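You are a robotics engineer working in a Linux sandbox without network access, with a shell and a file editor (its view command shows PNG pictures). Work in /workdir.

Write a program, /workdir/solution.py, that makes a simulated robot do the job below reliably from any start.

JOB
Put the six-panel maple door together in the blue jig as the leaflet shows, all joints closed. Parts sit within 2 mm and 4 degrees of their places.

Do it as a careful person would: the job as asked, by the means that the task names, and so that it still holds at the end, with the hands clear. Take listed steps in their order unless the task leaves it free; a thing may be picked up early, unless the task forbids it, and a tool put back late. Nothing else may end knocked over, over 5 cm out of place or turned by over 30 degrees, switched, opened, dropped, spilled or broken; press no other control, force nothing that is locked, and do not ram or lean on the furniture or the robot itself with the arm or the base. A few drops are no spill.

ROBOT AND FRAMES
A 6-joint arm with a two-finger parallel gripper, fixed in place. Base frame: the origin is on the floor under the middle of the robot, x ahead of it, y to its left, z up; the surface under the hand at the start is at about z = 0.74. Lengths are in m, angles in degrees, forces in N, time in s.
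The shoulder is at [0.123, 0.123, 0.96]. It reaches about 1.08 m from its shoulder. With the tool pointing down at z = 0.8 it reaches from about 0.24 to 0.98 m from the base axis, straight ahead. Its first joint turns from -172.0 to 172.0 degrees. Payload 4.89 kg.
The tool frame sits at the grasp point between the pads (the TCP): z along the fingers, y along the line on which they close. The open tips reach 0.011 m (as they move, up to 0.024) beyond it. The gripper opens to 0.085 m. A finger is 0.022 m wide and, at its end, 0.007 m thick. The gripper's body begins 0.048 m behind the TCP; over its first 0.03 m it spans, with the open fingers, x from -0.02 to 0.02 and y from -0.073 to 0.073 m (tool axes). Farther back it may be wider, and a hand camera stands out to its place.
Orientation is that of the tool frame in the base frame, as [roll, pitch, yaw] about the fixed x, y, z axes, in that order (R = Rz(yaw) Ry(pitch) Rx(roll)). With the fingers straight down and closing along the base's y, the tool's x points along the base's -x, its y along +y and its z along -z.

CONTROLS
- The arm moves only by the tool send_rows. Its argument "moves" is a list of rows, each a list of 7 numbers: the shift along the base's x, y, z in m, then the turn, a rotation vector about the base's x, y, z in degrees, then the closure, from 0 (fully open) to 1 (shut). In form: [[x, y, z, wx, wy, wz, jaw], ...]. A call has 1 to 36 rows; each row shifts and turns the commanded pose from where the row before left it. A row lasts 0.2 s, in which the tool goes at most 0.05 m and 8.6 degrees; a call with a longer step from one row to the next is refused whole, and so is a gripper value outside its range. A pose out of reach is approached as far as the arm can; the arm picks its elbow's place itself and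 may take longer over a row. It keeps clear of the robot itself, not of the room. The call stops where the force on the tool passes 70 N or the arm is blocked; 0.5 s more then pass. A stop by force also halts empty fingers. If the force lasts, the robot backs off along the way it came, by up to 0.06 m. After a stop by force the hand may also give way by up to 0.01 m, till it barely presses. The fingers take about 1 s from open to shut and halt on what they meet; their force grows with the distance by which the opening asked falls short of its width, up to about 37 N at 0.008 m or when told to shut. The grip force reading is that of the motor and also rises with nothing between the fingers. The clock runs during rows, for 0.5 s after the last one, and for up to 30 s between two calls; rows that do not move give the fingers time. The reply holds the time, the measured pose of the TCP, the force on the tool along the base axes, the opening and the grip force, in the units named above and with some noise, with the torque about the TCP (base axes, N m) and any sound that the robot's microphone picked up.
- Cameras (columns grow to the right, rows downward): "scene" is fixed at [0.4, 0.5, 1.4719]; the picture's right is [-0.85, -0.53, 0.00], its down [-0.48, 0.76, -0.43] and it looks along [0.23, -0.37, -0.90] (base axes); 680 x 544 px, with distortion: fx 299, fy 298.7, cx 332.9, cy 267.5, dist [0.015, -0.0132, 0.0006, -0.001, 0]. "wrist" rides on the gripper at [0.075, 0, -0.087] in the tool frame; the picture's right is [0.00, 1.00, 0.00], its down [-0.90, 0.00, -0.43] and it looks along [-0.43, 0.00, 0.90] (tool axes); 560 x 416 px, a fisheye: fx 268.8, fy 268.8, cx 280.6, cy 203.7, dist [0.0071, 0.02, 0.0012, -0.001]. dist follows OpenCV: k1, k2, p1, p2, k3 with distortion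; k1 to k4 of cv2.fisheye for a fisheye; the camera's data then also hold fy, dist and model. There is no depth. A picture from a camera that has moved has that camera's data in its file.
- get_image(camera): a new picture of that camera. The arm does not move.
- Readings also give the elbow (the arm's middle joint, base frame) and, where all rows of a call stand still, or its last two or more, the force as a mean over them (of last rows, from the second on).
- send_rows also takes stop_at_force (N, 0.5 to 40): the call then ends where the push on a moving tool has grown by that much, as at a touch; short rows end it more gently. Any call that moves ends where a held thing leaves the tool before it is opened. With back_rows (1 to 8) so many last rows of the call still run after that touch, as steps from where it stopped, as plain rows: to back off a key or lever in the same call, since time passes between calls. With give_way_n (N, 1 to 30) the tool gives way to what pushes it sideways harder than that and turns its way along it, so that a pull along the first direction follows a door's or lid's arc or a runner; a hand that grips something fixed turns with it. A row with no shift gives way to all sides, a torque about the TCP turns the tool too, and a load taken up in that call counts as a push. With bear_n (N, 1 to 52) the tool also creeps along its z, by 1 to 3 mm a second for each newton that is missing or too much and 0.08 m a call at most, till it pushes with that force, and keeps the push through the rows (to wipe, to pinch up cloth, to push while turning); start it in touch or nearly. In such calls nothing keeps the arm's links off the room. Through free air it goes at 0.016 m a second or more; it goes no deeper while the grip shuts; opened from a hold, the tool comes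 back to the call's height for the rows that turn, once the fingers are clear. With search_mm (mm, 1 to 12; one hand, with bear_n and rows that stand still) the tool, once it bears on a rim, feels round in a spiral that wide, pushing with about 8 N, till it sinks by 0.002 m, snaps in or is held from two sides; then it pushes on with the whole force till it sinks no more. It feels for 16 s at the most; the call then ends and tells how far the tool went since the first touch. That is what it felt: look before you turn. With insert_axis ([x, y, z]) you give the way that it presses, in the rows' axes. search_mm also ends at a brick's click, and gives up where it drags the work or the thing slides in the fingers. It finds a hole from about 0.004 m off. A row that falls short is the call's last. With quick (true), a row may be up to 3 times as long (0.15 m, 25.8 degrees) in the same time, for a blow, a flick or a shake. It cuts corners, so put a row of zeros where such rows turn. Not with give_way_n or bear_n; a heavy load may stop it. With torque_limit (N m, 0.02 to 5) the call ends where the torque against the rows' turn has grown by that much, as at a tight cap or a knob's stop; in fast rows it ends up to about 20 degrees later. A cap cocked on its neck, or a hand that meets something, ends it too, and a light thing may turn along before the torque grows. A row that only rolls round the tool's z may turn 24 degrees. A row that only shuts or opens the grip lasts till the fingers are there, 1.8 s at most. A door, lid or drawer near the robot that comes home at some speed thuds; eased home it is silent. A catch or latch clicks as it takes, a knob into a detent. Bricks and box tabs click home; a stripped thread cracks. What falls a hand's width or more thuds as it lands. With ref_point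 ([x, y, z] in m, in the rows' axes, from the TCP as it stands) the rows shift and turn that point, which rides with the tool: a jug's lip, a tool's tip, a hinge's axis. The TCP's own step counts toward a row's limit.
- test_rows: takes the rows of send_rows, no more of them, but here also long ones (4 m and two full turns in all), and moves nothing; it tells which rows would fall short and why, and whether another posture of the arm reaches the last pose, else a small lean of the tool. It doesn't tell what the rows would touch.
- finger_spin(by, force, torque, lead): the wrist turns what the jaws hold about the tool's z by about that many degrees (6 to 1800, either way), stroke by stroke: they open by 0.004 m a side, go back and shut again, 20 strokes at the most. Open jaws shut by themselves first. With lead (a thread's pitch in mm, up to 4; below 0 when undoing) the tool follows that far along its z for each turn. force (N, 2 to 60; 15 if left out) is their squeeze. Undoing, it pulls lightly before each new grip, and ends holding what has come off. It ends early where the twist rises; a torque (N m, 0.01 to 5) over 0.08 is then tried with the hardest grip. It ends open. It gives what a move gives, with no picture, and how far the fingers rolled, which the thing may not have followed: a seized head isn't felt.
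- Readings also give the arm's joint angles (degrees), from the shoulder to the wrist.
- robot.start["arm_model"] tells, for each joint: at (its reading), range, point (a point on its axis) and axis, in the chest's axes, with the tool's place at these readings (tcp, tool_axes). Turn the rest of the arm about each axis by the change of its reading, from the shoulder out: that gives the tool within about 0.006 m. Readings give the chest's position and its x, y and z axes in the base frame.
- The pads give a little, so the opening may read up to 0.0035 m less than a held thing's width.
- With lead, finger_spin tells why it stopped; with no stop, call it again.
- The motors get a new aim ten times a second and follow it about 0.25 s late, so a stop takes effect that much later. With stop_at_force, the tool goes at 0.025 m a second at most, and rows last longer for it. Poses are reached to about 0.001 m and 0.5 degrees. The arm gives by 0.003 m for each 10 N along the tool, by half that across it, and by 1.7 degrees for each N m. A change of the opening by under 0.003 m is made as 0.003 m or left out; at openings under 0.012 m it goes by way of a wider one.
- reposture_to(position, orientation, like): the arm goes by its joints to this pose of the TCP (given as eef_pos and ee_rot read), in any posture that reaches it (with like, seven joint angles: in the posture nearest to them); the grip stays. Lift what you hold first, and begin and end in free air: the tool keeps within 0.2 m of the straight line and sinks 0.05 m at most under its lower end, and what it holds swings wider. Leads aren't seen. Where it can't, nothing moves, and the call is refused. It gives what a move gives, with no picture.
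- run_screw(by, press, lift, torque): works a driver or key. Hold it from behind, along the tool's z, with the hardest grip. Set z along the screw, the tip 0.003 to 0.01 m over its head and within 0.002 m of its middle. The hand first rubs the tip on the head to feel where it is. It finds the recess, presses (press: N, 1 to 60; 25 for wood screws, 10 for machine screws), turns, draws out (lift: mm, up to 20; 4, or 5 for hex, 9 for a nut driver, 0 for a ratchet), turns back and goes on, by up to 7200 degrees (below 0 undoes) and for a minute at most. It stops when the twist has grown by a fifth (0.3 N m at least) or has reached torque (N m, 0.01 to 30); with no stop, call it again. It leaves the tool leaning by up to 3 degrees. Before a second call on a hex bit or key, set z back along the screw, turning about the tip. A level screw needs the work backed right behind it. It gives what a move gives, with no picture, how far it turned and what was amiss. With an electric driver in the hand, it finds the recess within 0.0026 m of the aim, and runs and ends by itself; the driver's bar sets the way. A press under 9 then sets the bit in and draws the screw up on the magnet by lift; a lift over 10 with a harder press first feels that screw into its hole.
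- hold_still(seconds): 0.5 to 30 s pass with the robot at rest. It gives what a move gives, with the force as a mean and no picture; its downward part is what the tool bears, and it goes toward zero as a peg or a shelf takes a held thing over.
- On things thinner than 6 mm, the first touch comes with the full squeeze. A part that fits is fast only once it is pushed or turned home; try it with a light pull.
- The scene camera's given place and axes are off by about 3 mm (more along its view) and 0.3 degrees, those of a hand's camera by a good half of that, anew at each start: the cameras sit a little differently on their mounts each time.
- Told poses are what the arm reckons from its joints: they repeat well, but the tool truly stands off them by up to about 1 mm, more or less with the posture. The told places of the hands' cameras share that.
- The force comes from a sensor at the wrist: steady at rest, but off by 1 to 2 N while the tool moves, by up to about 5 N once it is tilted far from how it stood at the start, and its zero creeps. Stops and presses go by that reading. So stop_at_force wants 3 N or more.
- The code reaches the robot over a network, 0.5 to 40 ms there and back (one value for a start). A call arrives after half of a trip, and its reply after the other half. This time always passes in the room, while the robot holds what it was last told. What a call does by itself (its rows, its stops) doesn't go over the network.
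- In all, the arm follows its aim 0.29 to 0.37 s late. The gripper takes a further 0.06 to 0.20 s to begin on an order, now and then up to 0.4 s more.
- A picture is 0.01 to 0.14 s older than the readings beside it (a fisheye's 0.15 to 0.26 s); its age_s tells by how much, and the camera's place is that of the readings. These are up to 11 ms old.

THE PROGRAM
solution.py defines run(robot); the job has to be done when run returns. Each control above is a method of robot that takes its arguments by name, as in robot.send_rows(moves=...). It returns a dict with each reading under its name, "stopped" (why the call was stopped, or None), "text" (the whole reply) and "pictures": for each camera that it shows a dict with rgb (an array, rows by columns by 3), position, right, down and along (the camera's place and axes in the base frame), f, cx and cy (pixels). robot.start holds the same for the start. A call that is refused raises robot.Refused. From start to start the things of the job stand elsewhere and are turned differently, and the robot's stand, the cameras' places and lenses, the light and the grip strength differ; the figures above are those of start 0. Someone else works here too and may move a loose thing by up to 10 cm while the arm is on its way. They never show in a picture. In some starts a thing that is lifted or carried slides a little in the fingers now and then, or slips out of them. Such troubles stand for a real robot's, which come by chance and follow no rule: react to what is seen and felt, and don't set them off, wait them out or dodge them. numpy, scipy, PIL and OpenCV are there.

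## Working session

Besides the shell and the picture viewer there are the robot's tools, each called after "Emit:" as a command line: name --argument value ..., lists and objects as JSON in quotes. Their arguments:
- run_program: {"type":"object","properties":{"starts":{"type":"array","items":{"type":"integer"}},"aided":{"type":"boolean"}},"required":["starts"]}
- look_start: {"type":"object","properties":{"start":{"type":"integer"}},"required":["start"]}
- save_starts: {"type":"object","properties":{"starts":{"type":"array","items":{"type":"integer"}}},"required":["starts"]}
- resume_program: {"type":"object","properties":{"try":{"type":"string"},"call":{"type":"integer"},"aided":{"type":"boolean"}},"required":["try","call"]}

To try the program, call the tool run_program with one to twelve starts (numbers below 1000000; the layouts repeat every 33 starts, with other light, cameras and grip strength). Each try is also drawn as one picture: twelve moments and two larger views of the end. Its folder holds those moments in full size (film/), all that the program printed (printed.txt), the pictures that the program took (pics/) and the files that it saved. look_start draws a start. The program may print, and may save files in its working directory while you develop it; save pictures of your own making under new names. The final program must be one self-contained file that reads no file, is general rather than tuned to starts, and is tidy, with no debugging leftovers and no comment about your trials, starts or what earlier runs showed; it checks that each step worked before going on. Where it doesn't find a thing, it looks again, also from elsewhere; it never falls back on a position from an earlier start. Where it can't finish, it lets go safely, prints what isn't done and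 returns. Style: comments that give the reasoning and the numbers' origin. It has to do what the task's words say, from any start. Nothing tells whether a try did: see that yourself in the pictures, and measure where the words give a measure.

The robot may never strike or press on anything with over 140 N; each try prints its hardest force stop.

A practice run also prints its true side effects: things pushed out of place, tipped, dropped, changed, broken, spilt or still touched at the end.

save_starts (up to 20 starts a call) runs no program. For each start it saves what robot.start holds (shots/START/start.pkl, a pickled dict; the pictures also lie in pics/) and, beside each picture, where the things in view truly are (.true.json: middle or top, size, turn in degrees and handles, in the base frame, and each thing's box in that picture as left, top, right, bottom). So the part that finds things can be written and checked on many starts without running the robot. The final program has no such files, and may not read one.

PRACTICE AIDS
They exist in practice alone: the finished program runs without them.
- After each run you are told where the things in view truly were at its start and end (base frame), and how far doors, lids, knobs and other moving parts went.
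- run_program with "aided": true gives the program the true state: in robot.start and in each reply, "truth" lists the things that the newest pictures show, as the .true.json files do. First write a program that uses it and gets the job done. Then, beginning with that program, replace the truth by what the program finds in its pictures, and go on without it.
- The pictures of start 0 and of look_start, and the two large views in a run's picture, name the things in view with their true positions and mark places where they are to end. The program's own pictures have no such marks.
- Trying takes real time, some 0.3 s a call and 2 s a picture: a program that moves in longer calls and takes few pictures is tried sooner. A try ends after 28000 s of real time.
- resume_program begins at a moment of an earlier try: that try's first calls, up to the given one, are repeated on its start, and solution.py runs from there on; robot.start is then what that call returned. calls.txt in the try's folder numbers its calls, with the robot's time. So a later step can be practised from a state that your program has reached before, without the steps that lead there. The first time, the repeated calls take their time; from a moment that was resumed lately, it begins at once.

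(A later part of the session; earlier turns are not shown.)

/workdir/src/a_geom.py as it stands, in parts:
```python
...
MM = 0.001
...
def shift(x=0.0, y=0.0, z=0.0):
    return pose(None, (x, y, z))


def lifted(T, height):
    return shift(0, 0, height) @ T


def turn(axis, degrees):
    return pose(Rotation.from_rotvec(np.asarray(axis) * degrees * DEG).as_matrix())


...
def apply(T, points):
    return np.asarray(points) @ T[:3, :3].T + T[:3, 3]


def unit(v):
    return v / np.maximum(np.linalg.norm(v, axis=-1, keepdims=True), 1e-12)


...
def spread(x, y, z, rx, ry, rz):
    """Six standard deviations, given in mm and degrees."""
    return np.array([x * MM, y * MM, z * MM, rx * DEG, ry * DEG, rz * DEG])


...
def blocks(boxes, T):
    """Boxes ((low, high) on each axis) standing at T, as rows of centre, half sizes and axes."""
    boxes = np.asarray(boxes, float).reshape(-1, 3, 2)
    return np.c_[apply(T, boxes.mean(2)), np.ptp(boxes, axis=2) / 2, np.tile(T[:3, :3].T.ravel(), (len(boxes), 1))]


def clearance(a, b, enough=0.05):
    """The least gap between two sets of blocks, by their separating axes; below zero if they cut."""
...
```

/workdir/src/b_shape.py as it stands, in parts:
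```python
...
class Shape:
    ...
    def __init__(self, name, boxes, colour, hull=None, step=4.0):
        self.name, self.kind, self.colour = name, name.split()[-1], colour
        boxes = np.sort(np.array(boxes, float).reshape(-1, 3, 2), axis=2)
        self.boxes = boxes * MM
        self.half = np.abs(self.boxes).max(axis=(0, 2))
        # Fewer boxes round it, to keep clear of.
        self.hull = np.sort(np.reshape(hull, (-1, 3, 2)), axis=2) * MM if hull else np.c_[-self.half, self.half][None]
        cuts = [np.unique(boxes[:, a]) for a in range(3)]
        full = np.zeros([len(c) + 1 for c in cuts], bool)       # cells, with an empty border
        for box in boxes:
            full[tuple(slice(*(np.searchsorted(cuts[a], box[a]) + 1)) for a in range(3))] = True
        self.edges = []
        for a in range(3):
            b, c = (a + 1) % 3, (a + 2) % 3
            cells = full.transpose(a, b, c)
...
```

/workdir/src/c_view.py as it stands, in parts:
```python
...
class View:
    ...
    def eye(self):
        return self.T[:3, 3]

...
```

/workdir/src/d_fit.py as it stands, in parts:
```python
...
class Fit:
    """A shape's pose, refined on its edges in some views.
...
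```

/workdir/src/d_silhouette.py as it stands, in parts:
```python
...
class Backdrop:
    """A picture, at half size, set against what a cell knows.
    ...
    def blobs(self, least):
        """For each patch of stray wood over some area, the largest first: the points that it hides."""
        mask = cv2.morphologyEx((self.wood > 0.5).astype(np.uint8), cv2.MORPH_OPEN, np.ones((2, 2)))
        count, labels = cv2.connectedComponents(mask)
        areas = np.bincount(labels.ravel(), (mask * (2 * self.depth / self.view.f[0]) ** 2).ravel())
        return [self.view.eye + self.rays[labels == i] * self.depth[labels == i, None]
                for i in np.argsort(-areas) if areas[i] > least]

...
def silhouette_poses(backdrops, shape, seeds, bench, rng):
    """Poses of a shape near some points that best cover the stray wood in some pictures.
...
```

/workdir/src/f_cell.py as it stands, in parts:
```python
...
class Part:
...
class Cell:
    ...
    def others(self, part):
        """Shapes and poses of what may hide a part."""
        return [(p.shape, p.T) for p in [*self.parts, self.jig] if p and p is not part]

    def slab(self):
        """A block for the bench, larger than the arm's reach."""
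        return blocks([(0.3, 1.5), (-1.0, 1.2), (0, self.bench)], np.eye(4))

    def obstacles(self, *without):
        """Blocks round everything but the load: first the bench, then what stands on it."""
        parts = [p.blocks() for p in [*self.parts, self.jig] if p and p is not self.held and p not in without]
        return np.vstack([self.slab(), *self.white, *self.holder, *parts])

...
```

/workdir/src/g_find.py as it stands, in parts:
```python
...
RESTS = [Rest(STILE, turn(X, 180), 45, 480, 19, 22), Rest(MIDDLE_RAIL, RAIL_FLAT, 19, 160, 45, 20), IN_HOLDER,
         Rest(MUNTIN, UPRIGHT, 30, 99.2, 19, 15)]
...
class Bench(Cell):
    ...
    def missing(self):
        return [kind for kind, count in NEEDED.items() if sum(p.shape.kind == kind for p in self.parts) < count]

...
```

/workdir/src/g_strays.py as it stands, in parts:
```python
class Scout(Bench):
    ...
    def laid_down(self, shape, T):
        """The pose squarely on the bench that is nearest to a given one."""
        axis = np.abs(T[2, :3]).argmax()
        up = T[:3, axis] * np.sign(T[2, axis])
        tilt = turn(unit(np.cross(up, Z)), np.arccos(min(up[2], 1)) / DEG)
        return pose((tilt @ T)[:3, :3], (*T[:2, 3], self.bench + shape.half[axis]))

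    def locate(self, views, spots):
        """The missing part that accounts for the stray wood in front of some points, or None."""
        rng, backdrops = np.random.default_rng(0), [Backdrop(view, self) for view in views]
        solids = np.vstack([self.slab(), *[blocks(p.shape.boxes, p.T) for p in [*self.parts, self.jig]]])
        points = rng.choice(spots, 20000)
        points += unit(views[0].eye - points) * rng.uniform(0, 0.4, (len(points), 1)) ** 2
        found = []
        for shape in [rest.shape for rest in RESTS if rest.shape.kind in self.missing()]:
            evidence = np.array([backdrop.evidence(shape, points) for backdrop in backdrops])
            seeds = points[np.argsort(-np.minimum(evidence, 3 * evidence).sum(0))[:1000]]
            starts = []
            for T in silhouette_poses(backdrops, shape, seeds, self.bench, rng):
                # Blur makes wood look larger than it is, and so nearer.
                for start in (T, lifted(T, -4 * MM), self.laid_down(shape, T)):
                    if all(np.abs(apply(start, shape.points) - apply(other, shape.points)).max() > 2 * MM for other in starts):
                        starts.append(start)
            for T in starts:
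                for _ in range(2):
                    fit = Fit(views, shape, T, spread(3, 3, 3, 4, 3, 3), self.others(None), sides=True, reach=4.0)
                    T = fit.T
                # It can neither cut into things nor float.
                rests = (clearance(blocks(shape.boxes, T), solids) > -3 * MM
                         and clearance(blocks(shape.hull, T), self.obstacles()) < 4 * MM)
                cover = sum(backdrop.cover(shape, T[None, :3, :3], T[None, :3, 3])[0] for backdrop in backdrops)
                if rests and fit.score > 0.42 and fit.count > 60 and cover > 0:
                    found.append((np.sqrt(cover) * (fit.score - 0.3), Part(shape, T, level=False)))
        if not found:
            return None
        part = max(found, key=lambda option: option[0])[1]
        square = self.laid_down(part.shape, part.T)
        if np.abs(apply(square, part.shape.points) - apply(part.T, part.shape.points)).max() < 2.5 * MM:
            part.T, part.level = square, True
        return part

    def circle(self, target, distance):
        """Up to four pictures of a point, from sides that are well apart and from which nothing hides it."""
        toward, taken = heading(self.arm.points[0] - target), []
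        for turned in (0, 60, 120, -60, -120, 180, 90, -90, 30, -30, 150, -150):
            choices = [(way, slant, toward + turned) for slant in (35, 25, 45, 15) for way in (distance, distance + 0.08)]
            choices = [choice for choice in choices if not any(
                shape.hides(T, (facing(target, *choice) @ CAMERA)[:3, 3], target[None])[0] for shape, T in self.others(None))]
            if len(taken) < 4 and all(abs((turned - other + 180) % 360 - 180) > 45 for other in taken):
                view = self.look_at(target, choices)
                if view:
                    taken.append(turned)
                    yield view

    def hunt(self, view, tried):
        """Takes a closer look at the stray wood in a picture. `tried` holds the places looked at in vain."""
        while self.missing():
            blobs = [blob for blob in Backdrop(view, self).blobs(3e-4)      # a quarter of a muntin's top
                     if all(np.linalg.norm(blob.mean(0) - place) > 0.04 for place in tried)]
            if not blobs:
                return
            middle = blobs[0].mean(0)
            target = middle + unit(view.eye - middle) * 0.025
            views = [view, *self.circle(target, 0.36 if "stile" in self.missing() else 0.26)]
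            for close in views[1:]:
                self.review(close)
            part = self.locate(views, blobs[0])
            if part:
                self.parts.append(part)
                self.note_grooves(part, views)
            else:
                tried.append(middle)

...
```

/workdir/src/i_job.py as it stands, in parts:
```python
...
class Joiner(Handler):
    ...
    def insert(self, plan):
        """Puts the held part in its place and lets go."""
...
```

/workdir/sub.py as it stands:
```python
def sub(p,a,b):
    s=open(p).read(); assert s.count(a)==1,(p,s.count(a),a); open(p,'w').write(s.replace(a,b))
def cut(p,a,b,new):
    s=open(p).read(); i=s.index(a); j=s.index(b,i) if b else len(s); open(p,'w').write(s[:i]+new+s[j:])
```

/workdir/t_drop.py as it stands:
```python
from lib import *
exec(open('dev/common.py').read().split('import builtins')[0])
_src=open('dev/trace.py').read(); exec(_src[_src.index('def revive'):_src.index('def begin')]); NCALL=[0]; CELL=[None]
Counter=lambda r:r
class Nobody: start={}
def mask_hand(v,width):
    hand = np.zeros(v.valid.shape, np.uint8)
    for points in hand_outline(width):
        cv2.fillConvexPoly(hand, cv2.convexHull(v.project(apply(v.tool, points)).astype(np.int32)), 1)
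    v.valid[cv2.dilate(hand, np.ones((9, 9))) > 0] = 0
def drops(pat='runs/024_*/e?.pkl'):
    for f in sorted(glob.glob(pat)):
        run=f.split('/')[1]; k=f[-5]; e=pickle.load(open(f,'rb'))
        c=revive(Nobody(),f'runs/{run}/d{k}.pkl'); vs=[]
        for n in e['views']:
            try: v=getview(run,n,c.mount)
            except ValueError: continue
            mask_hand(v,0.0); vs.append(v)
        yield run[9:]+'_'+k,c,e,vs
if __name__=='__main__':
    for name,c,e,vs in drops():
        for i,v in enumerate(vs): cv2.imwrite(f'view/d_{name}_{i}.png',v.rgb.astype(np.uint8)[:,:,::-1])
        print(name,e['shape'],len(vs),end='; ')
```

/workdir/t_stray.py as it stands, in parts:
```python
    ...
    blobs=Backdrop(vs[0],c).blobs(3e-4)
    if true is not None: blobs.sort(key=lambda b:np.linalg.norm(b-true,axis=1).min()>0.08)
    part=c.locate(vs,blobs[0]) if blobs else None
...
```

View /workdir/view/a.png

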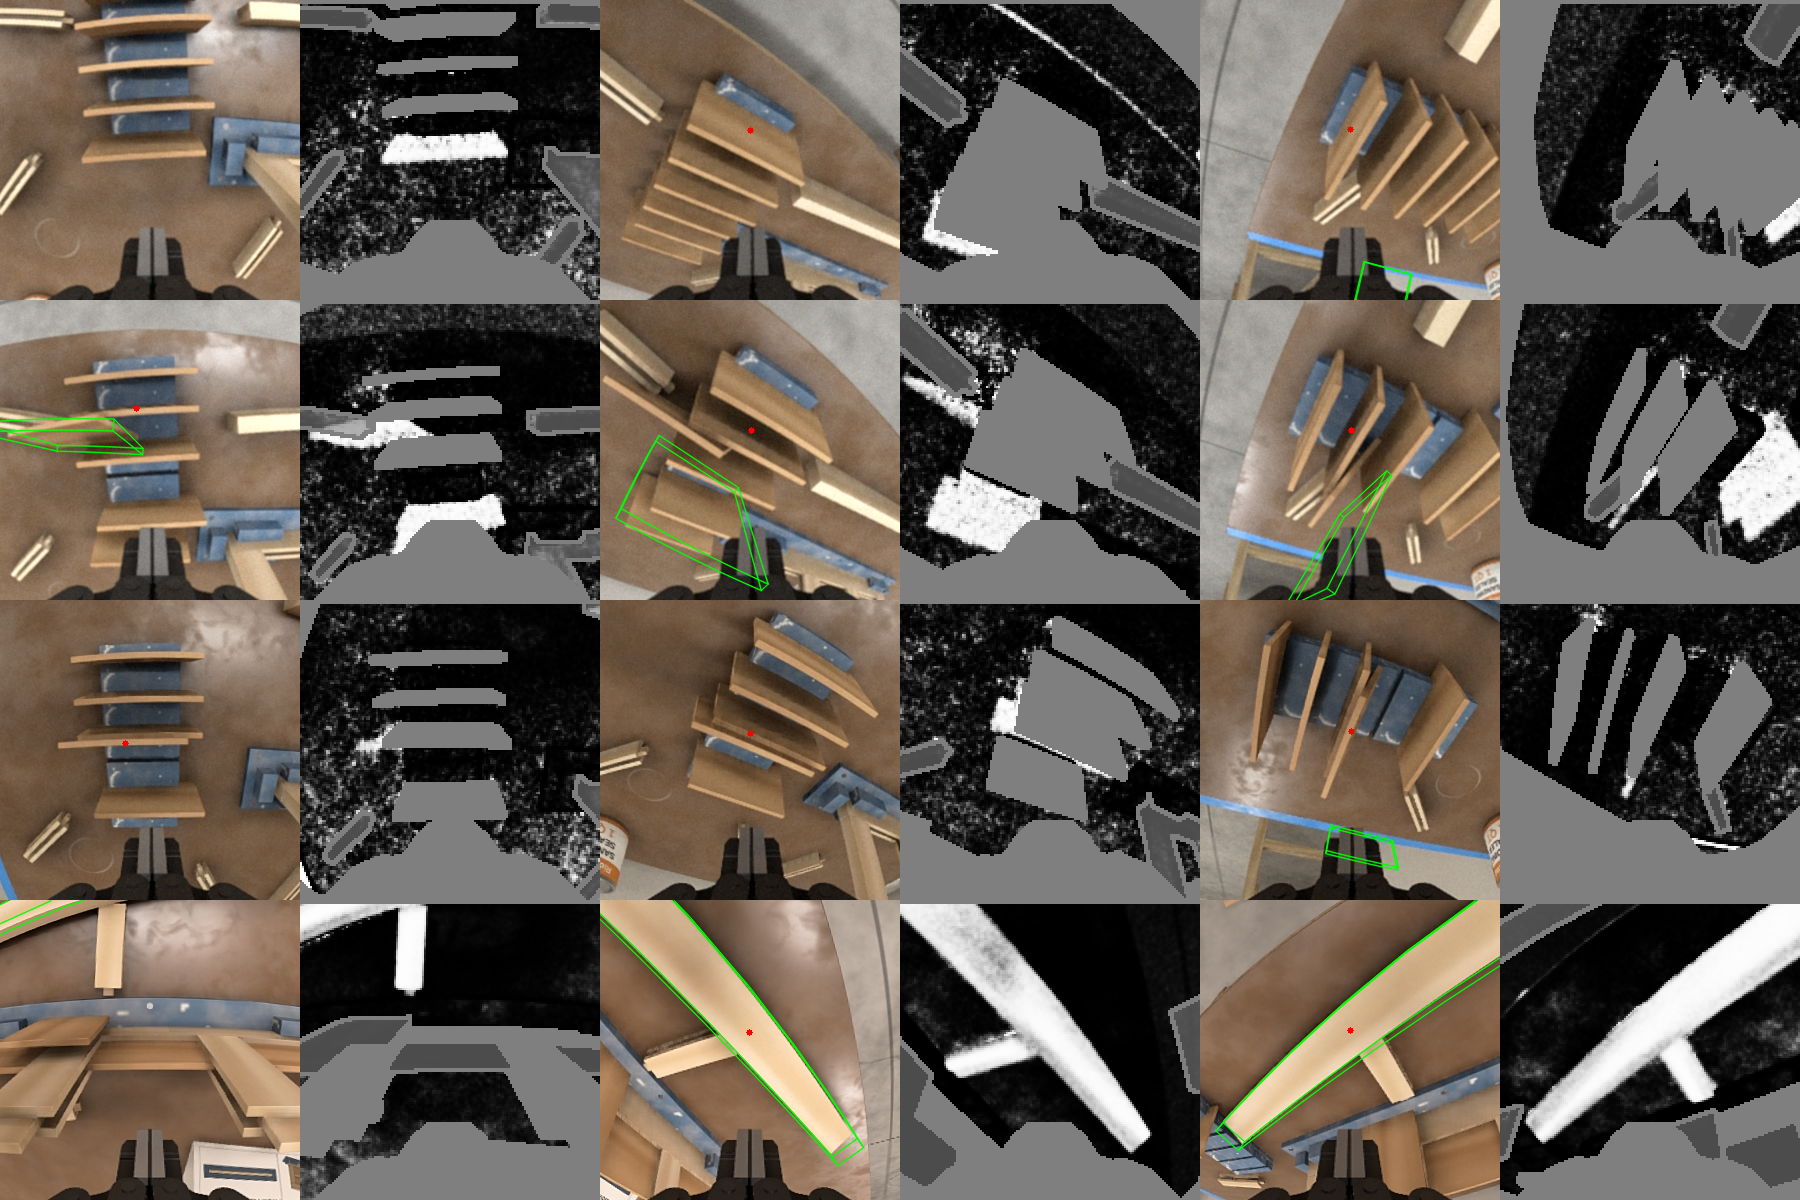

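```bash
cd /workdir && python3 - <<'E'
import sys; sys.path.insert(0,'/workdir')
from sub import *
p='/workdir/src/g_strays.py'
cut(p,"    def locate(self","    def circle(",'''    def locate(self, views, spots):
        """The missing part that accounts for the stray wood in front of some points, or None."""
        rng, backdrops = np.random.default_rng(0), [Backdrop(view, self) for view in views]
        solids = np.vstack([self.slab(), *[blocks(p.shape.boxes, p.T) for p in [*self.parts, self.jig]]])
        points = rng.choice(spots, 20000)
        points += unit(views[0].eye - points) * rng.uniform(0, 0.4, (len(points), 1)) ** 2

        def judged(shape, T):
            """The pose refined on the edges, with its merit."""
            for _ in range(2):
                fit = Fit(views, shape, T, spread(3, 3, 3, 4, 3, 3), self.others(None), sides=True, reach=4.0)
                T = fit.T
            cover = sum(backdrop.cover(shape, T[None, :3, :3], T[None, :3, 3])[0] for backdrop in backdrops)
            # It can't cut into things, and it is unlikely to float.
            possible = fit.count > 60 and cover > 0 and clearance(blocks(shape.boxes, T), solids) > -3 * MM
            floats = clearance(blocks(shape.hull, T), self.obstacles()) > 4 * MM
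            return possible * np.sqrt(abs(cover)) * (fit.score - 0.2 - 0.15 * floats), fit.score, shape, T
        found = []
        for shape in [rest.shape for rest in RESTS if rest.shape.kind in self.missing()]:
            evidence = np.array([backdrop.evidence(shape, points) for backdrop in backdrops])
            seeds = points[np.argsort(-np.minimum(evidence, 3 * evidence).sum(0))[:1000]]
            starts = []
            for T in silhouette_poses(backdrops, shape, seeds, self.bench, rng):
                # Blur makes wood look larger than it is, and so nearer.
                for start in (T, lifted(T, -4 * MM), self.laid_down(shape, T)):
                    if all(np.abs(apply(start, shape.points) - apply(other, shape.points)).max() > 2 * MM for other in starts):
                        starts.append(start)
            found += [judged(shape, T) for T in starts]
        best = max(found, key=lambda option: option[0])
        # An outline says least about the roll round a part's length.
        for roll, up in itertools.product((10, -10, 20, -20), (0, -4 * MM)):
            _, _, shape, T = best
            best = max(best, judged(shape, lifted(T @ turn(shape.length, roll), up)), key=lambda option: option[0])
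        merit, score, shape, T = best
        if merit <= 0 or score < 0.45:
            return None
        square = self.laid_down(shape, T)
        level = np.abs(apply(square, shape.points) - apply(T, shape.points)).max() < 2.5 * MM
        return Part(shape, square if level else T, level)

''')
sub(p,"blobs(3e-4)      # a quarter of a muntin's top","blobs(2e-4)      # a tenth of a muntin's top")
p='/workdir/src/b_shape.py'
sub(p,"""        self.half = np.abs(self.boxes).max(axis=(0, 2))
""","""        self.half = np.abs(self.boxes).max(axis=(0, 2))
        self.length = np.eye(3)[self.half.argmax()]
""")
E
sed -i "s/    if true is not None: blobs.sort/    if true is not None and name[:2]!='38': blobs.sort/" t_stray.py; time python3 t_stray.py 33 38 40 45 | cut -c1-170
```

```text
33_1 middle rail 3 ['rail'] blobs [1548, 1059] 9s rail err [-0.6 -0.  -0.8] sup 0.79 sc 0.72 n 727 up [-0.01  0.98 -0.2 ] 79 
33_4 muntin 3 ['muntin'] blobs [277, 731, 204] 6s muntin err [-0.1 -0.1 -0.4] sup 0.79 sc 0.80 n 443 up [0. 0. 1.] 0 level
33_5 muntin 3 ['muntin'] blobs [277, 706, 477, 277] 7s NONE [-3. 27. 27.]
33_6 muntin 3 ['muntin'] blobs [390, 196, 46] 7s muntin err [-0.3 -1.2 -0.4] sup 0.89 sc 0.80 n 541 up [-0.  0. -1.] 0 level
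38_0 panel 3 ['panel'] blobs [211, 692] 9s NONE [-363.  225.   50.]
38_1 panel 3 ['panel'] blobs [204, 870, 294] 8s NONE [-344.   68.   50.]
38_2 panel 3 ['panel'] blobs [623, 158, 324] 10s NONE [-360.  188.   50.]
38_3 muntin 3 ['muntin', 'panel'] blobs [503, 562, 58] 13s panel err [-146.8 -218.1   34.8] sup 0.62 sc 0.62 n 148 up [-0.04 -0.04  1.  ] 90 
38_4 muntin 3 ['muntin', 'panel'] blobs [993, 133, 53] 16s NONE [-249.   63.   15.]
40_0 panel 3 ['panel'] blobs [122, 63] 7s panel err [-0.2 -0.3 -0.9] sup 0.80 sc 0.75 n 223 up [-0.39 -0.    0.92] 23 
40_1 panel 3 ['panel'] blobs [548, 257] 7s panel err [ 0.3 -0.2 -1.1] sup 0.62 sc 0.74 n 312 up [ 0.   -0.03  1.  ] 0 
40_2 panel 3 ['panel'] blobs [205, 50] 10s NONE [-430.   62.   65.]
40_3 muntin 1 ['muntin', 'panel'] blobs [509, 114, 31, 29] 5s panel err  sup 0.79 sc 0.79 n 63 up [ 0.04 -0.21 -0.98]  
40_4 muntin 1 ['muntin'] blobs [377, 79, 28] 3s muntin err  sup 0.92 sc 0.78 n 185 up [ 0. -0.  1.]  level
40_5 muntin 1 ['muntin'] blobs [526, 404, 100, 44] 3s NONE None
45_0 muntin 3 ['muntin'] blobs [528] 6s muntin err [ 0.5 -1.1  0.4] sup 0.79 sc 0.68 n 494 up [ 0.  1. -0.] 90 level
45_1 muntin 3 ['muntin'] blobs [561] 5s muntin err [-0.5 -0.5  0.4] sup 0.78 sc 0.70 n 450 up [ 0.  1. -0.] 90 level
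45_2 muntin 3 ['muntin'] blobs [565] 6s muntin err [-220.8  107.9    0.4] sup 0.88 sc 0.76 n 254 up [-0.  1. -0.] 90 level
45_3 panel 3 ['panel'] blobs [146] 9s panel err [-0.4 -0.5 -0.2] sup 0.89 sc 0.84 n 352 up [-1. -0. -0.] 90 
45_4 panel 3 ['panel'] blobs [621] 8s panel err [ 0.3 -1.4 -0.9] sup 0.64 sc 0.64 n 298 up [-0.01  0.02  1.  ] 3 
45_5 panel 1 ['panel'] blobs [208, 223] 3s panel err [150.2 290.5 807.3] sup 0.60 sc 0.67 n 85 up [-0.75 -0.09  0.66] 90 
45_6 stile 3 ['stile', 'muntin'] blobs [1438] 19s stile err [  7.4 -39.1  -0.1] sup 0.24 sc 0.64 n 798 up [-0.    0.88  0.48] 119 
real	2m57.264s
user	2m38.990s
sys	0m10.276s
```

```bash
cd /workdir && python3 - <<'E'
import sys; sys.path.insert(0,'/workdir')
from sub import *
p='/workdir/src/g_strays.py'
cut(p,"        # An outline says least","        merit, score, shape, T = best",'''        # Edges say least about the roll round a part's length and the place along it.
        for roll, along in [*((roll, 0) for roll in (10, -10, 20, -20)), *((0, k * way) for way in (32, 16, 8) for k in (1, -1))]:
            _, _, shape, T = best
            T = T @ turn(shape.length, roll) @ shift(*shape.length * along * MM)
            best = max(best, judged(shape, T), judged(shape, lifted(T, -4 * MM)), key=lambda option: option[0])
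''')
p='/workdir/src/d_silhouette.py'
sub(p,"""        mask = cv2.morphologyEx((self.wood > 0.5).astype(np.uint8), cv2.MORPH_OPEN, np.ones((2, 2)))""",
"""        mask = cv2.morphologyEx(((self.wood > 0.5) & (self.depth < 0.6)).astype(np.uint8), cv2.MORPH_OPEN, np.ones((2, 2)))""")
sub(p,"for i in np.argsort(-areas) if","for i in np.argsort(-np.bincount(labels.ravel())) if")
sub(p,"        count, labels = cv2.connectedComponents(mask)","        labels = cv2.connectedComponents(mask)[1]")
E
sed -i "s/blobs(3e-4)/blobs(2e-4)/" t_stray.py t_one.py; time python3 t_stray.py | cut -c1-170 | grep "^33\|^38\|^40\|^45_6\|NONE"; python3 t_one.py 33_5 38_4 40_2 >/dev/null
```

```text
33_1 middle rail 3 ['rail'] blobs [1548, 1059] 11s rail err [-0.6 -0.  -0.8] sup 0.79 sc 0.72 n 727 up [-0.01  0.98 -0.2 ] 79 
33_4 muntin 3 ['muntin'] blobs [277, 731, 39] 8s muntin err [-0.1 -0.1 -0.4] sup 0.79 sc 0.80 n 443 up [0. 0. 1.] 0 level
33_5 muntin 3 ['muntin'] blobs [277, 706, 477, 200] 8s NONE [-3. 27. 27.]
33_6 muntin 3 ['muntin'] blobs [390, 20] 7s muntin err [-0.3 -1.2 -0.4] sup 0.89 sc 0.80 n 541 up [-0.  0. -1.] 0 level
35_2 panel 1 ['panel'] blobs [833] 3s NONE None
38_0 panel 3 ['panel'] blobs [692, 211] 7s panel err [203.7   3.2  -0.8] sup 0.71 sc 0.68 n 243 up [ 0.01 -0.03  1.  ] 0 
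38_1 panel 3 ['panel'] blobs [305, 204] 9s panel err [ 0.6 -0.6 -0.3] sup 0.49 sc 0.68 n 294 up [ 0.   -0.1   0.99] 4 
38_2 panel 3 ['panel'] blobs [329, 158] 10s panel err [ 23.7 -69.4   5.4] sup 0.81 sc 0.79 n 324 up [ 0.35 -0.44  0.83] 4 
38_3 muntin 3 ['muntin'] blobs [564, 12] 10s muntin err [ 0.9 -1.2  0.9] sup 0.71 sc 0.63 n 402 up [ 0.  1. -0.] 90 level
38_4 muntin 3 ['muntin', 'panel'] blobs [590] 18s panel err [ -0.8 -99.9  35. ] sup 0.55 sc 0.61 n 296 up [-0.01 -0.06  1.  ] 180 
40_0 panel 3 ['panel'] blobs [58] 8s panel err [-0.2 -0.3 -0.9] sup 0.80 sc 0.75 n 223 up [-0.39 -0.    0.92] 23 
40_1 panel 3 ['panel'] blobs [548, 257] 10s panel err [ 0.3 -0.2 -1.1] sup 0.62 sc 0.74 n 312 up [ 0.   -0.03  1.  ] 0 
40_2 panel 3 ['panel'] blobs [205, 50] 10s NONE [-430.   62.   65.]
40_3 muntin 1 ['muntin', 'panel'] blobs [509, 114] 5s panel err  sup 0.79 sc 0.79 n 63 up [ 0.04 -0.21 -0.98]  
40_4 muntin 1 ['muntin'] blobs [377, 79] 4s muntin err  sup 0.92 sc 0.78 n 185 up [ 0. -0.  1.]  level
40_5 muntin 1 ['muntin'] blobs [526, 404, 100, 44] 4s NONE None
45_5 panel 1 ['panel'] blobs [223, 208] 3s NONE [-313.  464. -737.]
45_6 stile 3 ['stile', 'muntin', 'panel'] blobs [1438] 30s stile err [-0.3 -0.9 -0.1] sup 0.88 sc 0.80 n 819 up [-0.    0.88  0.48] 119 
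49_2 muntin 1 ['muntin'] blobs [103] 3s NONE None
49_3 panel 1 ['muntin', 'panel'] blobs [1546, 380] 5s NONE None
real	6m16.719s
user	5m52.600s
sys	0m14.515s
```

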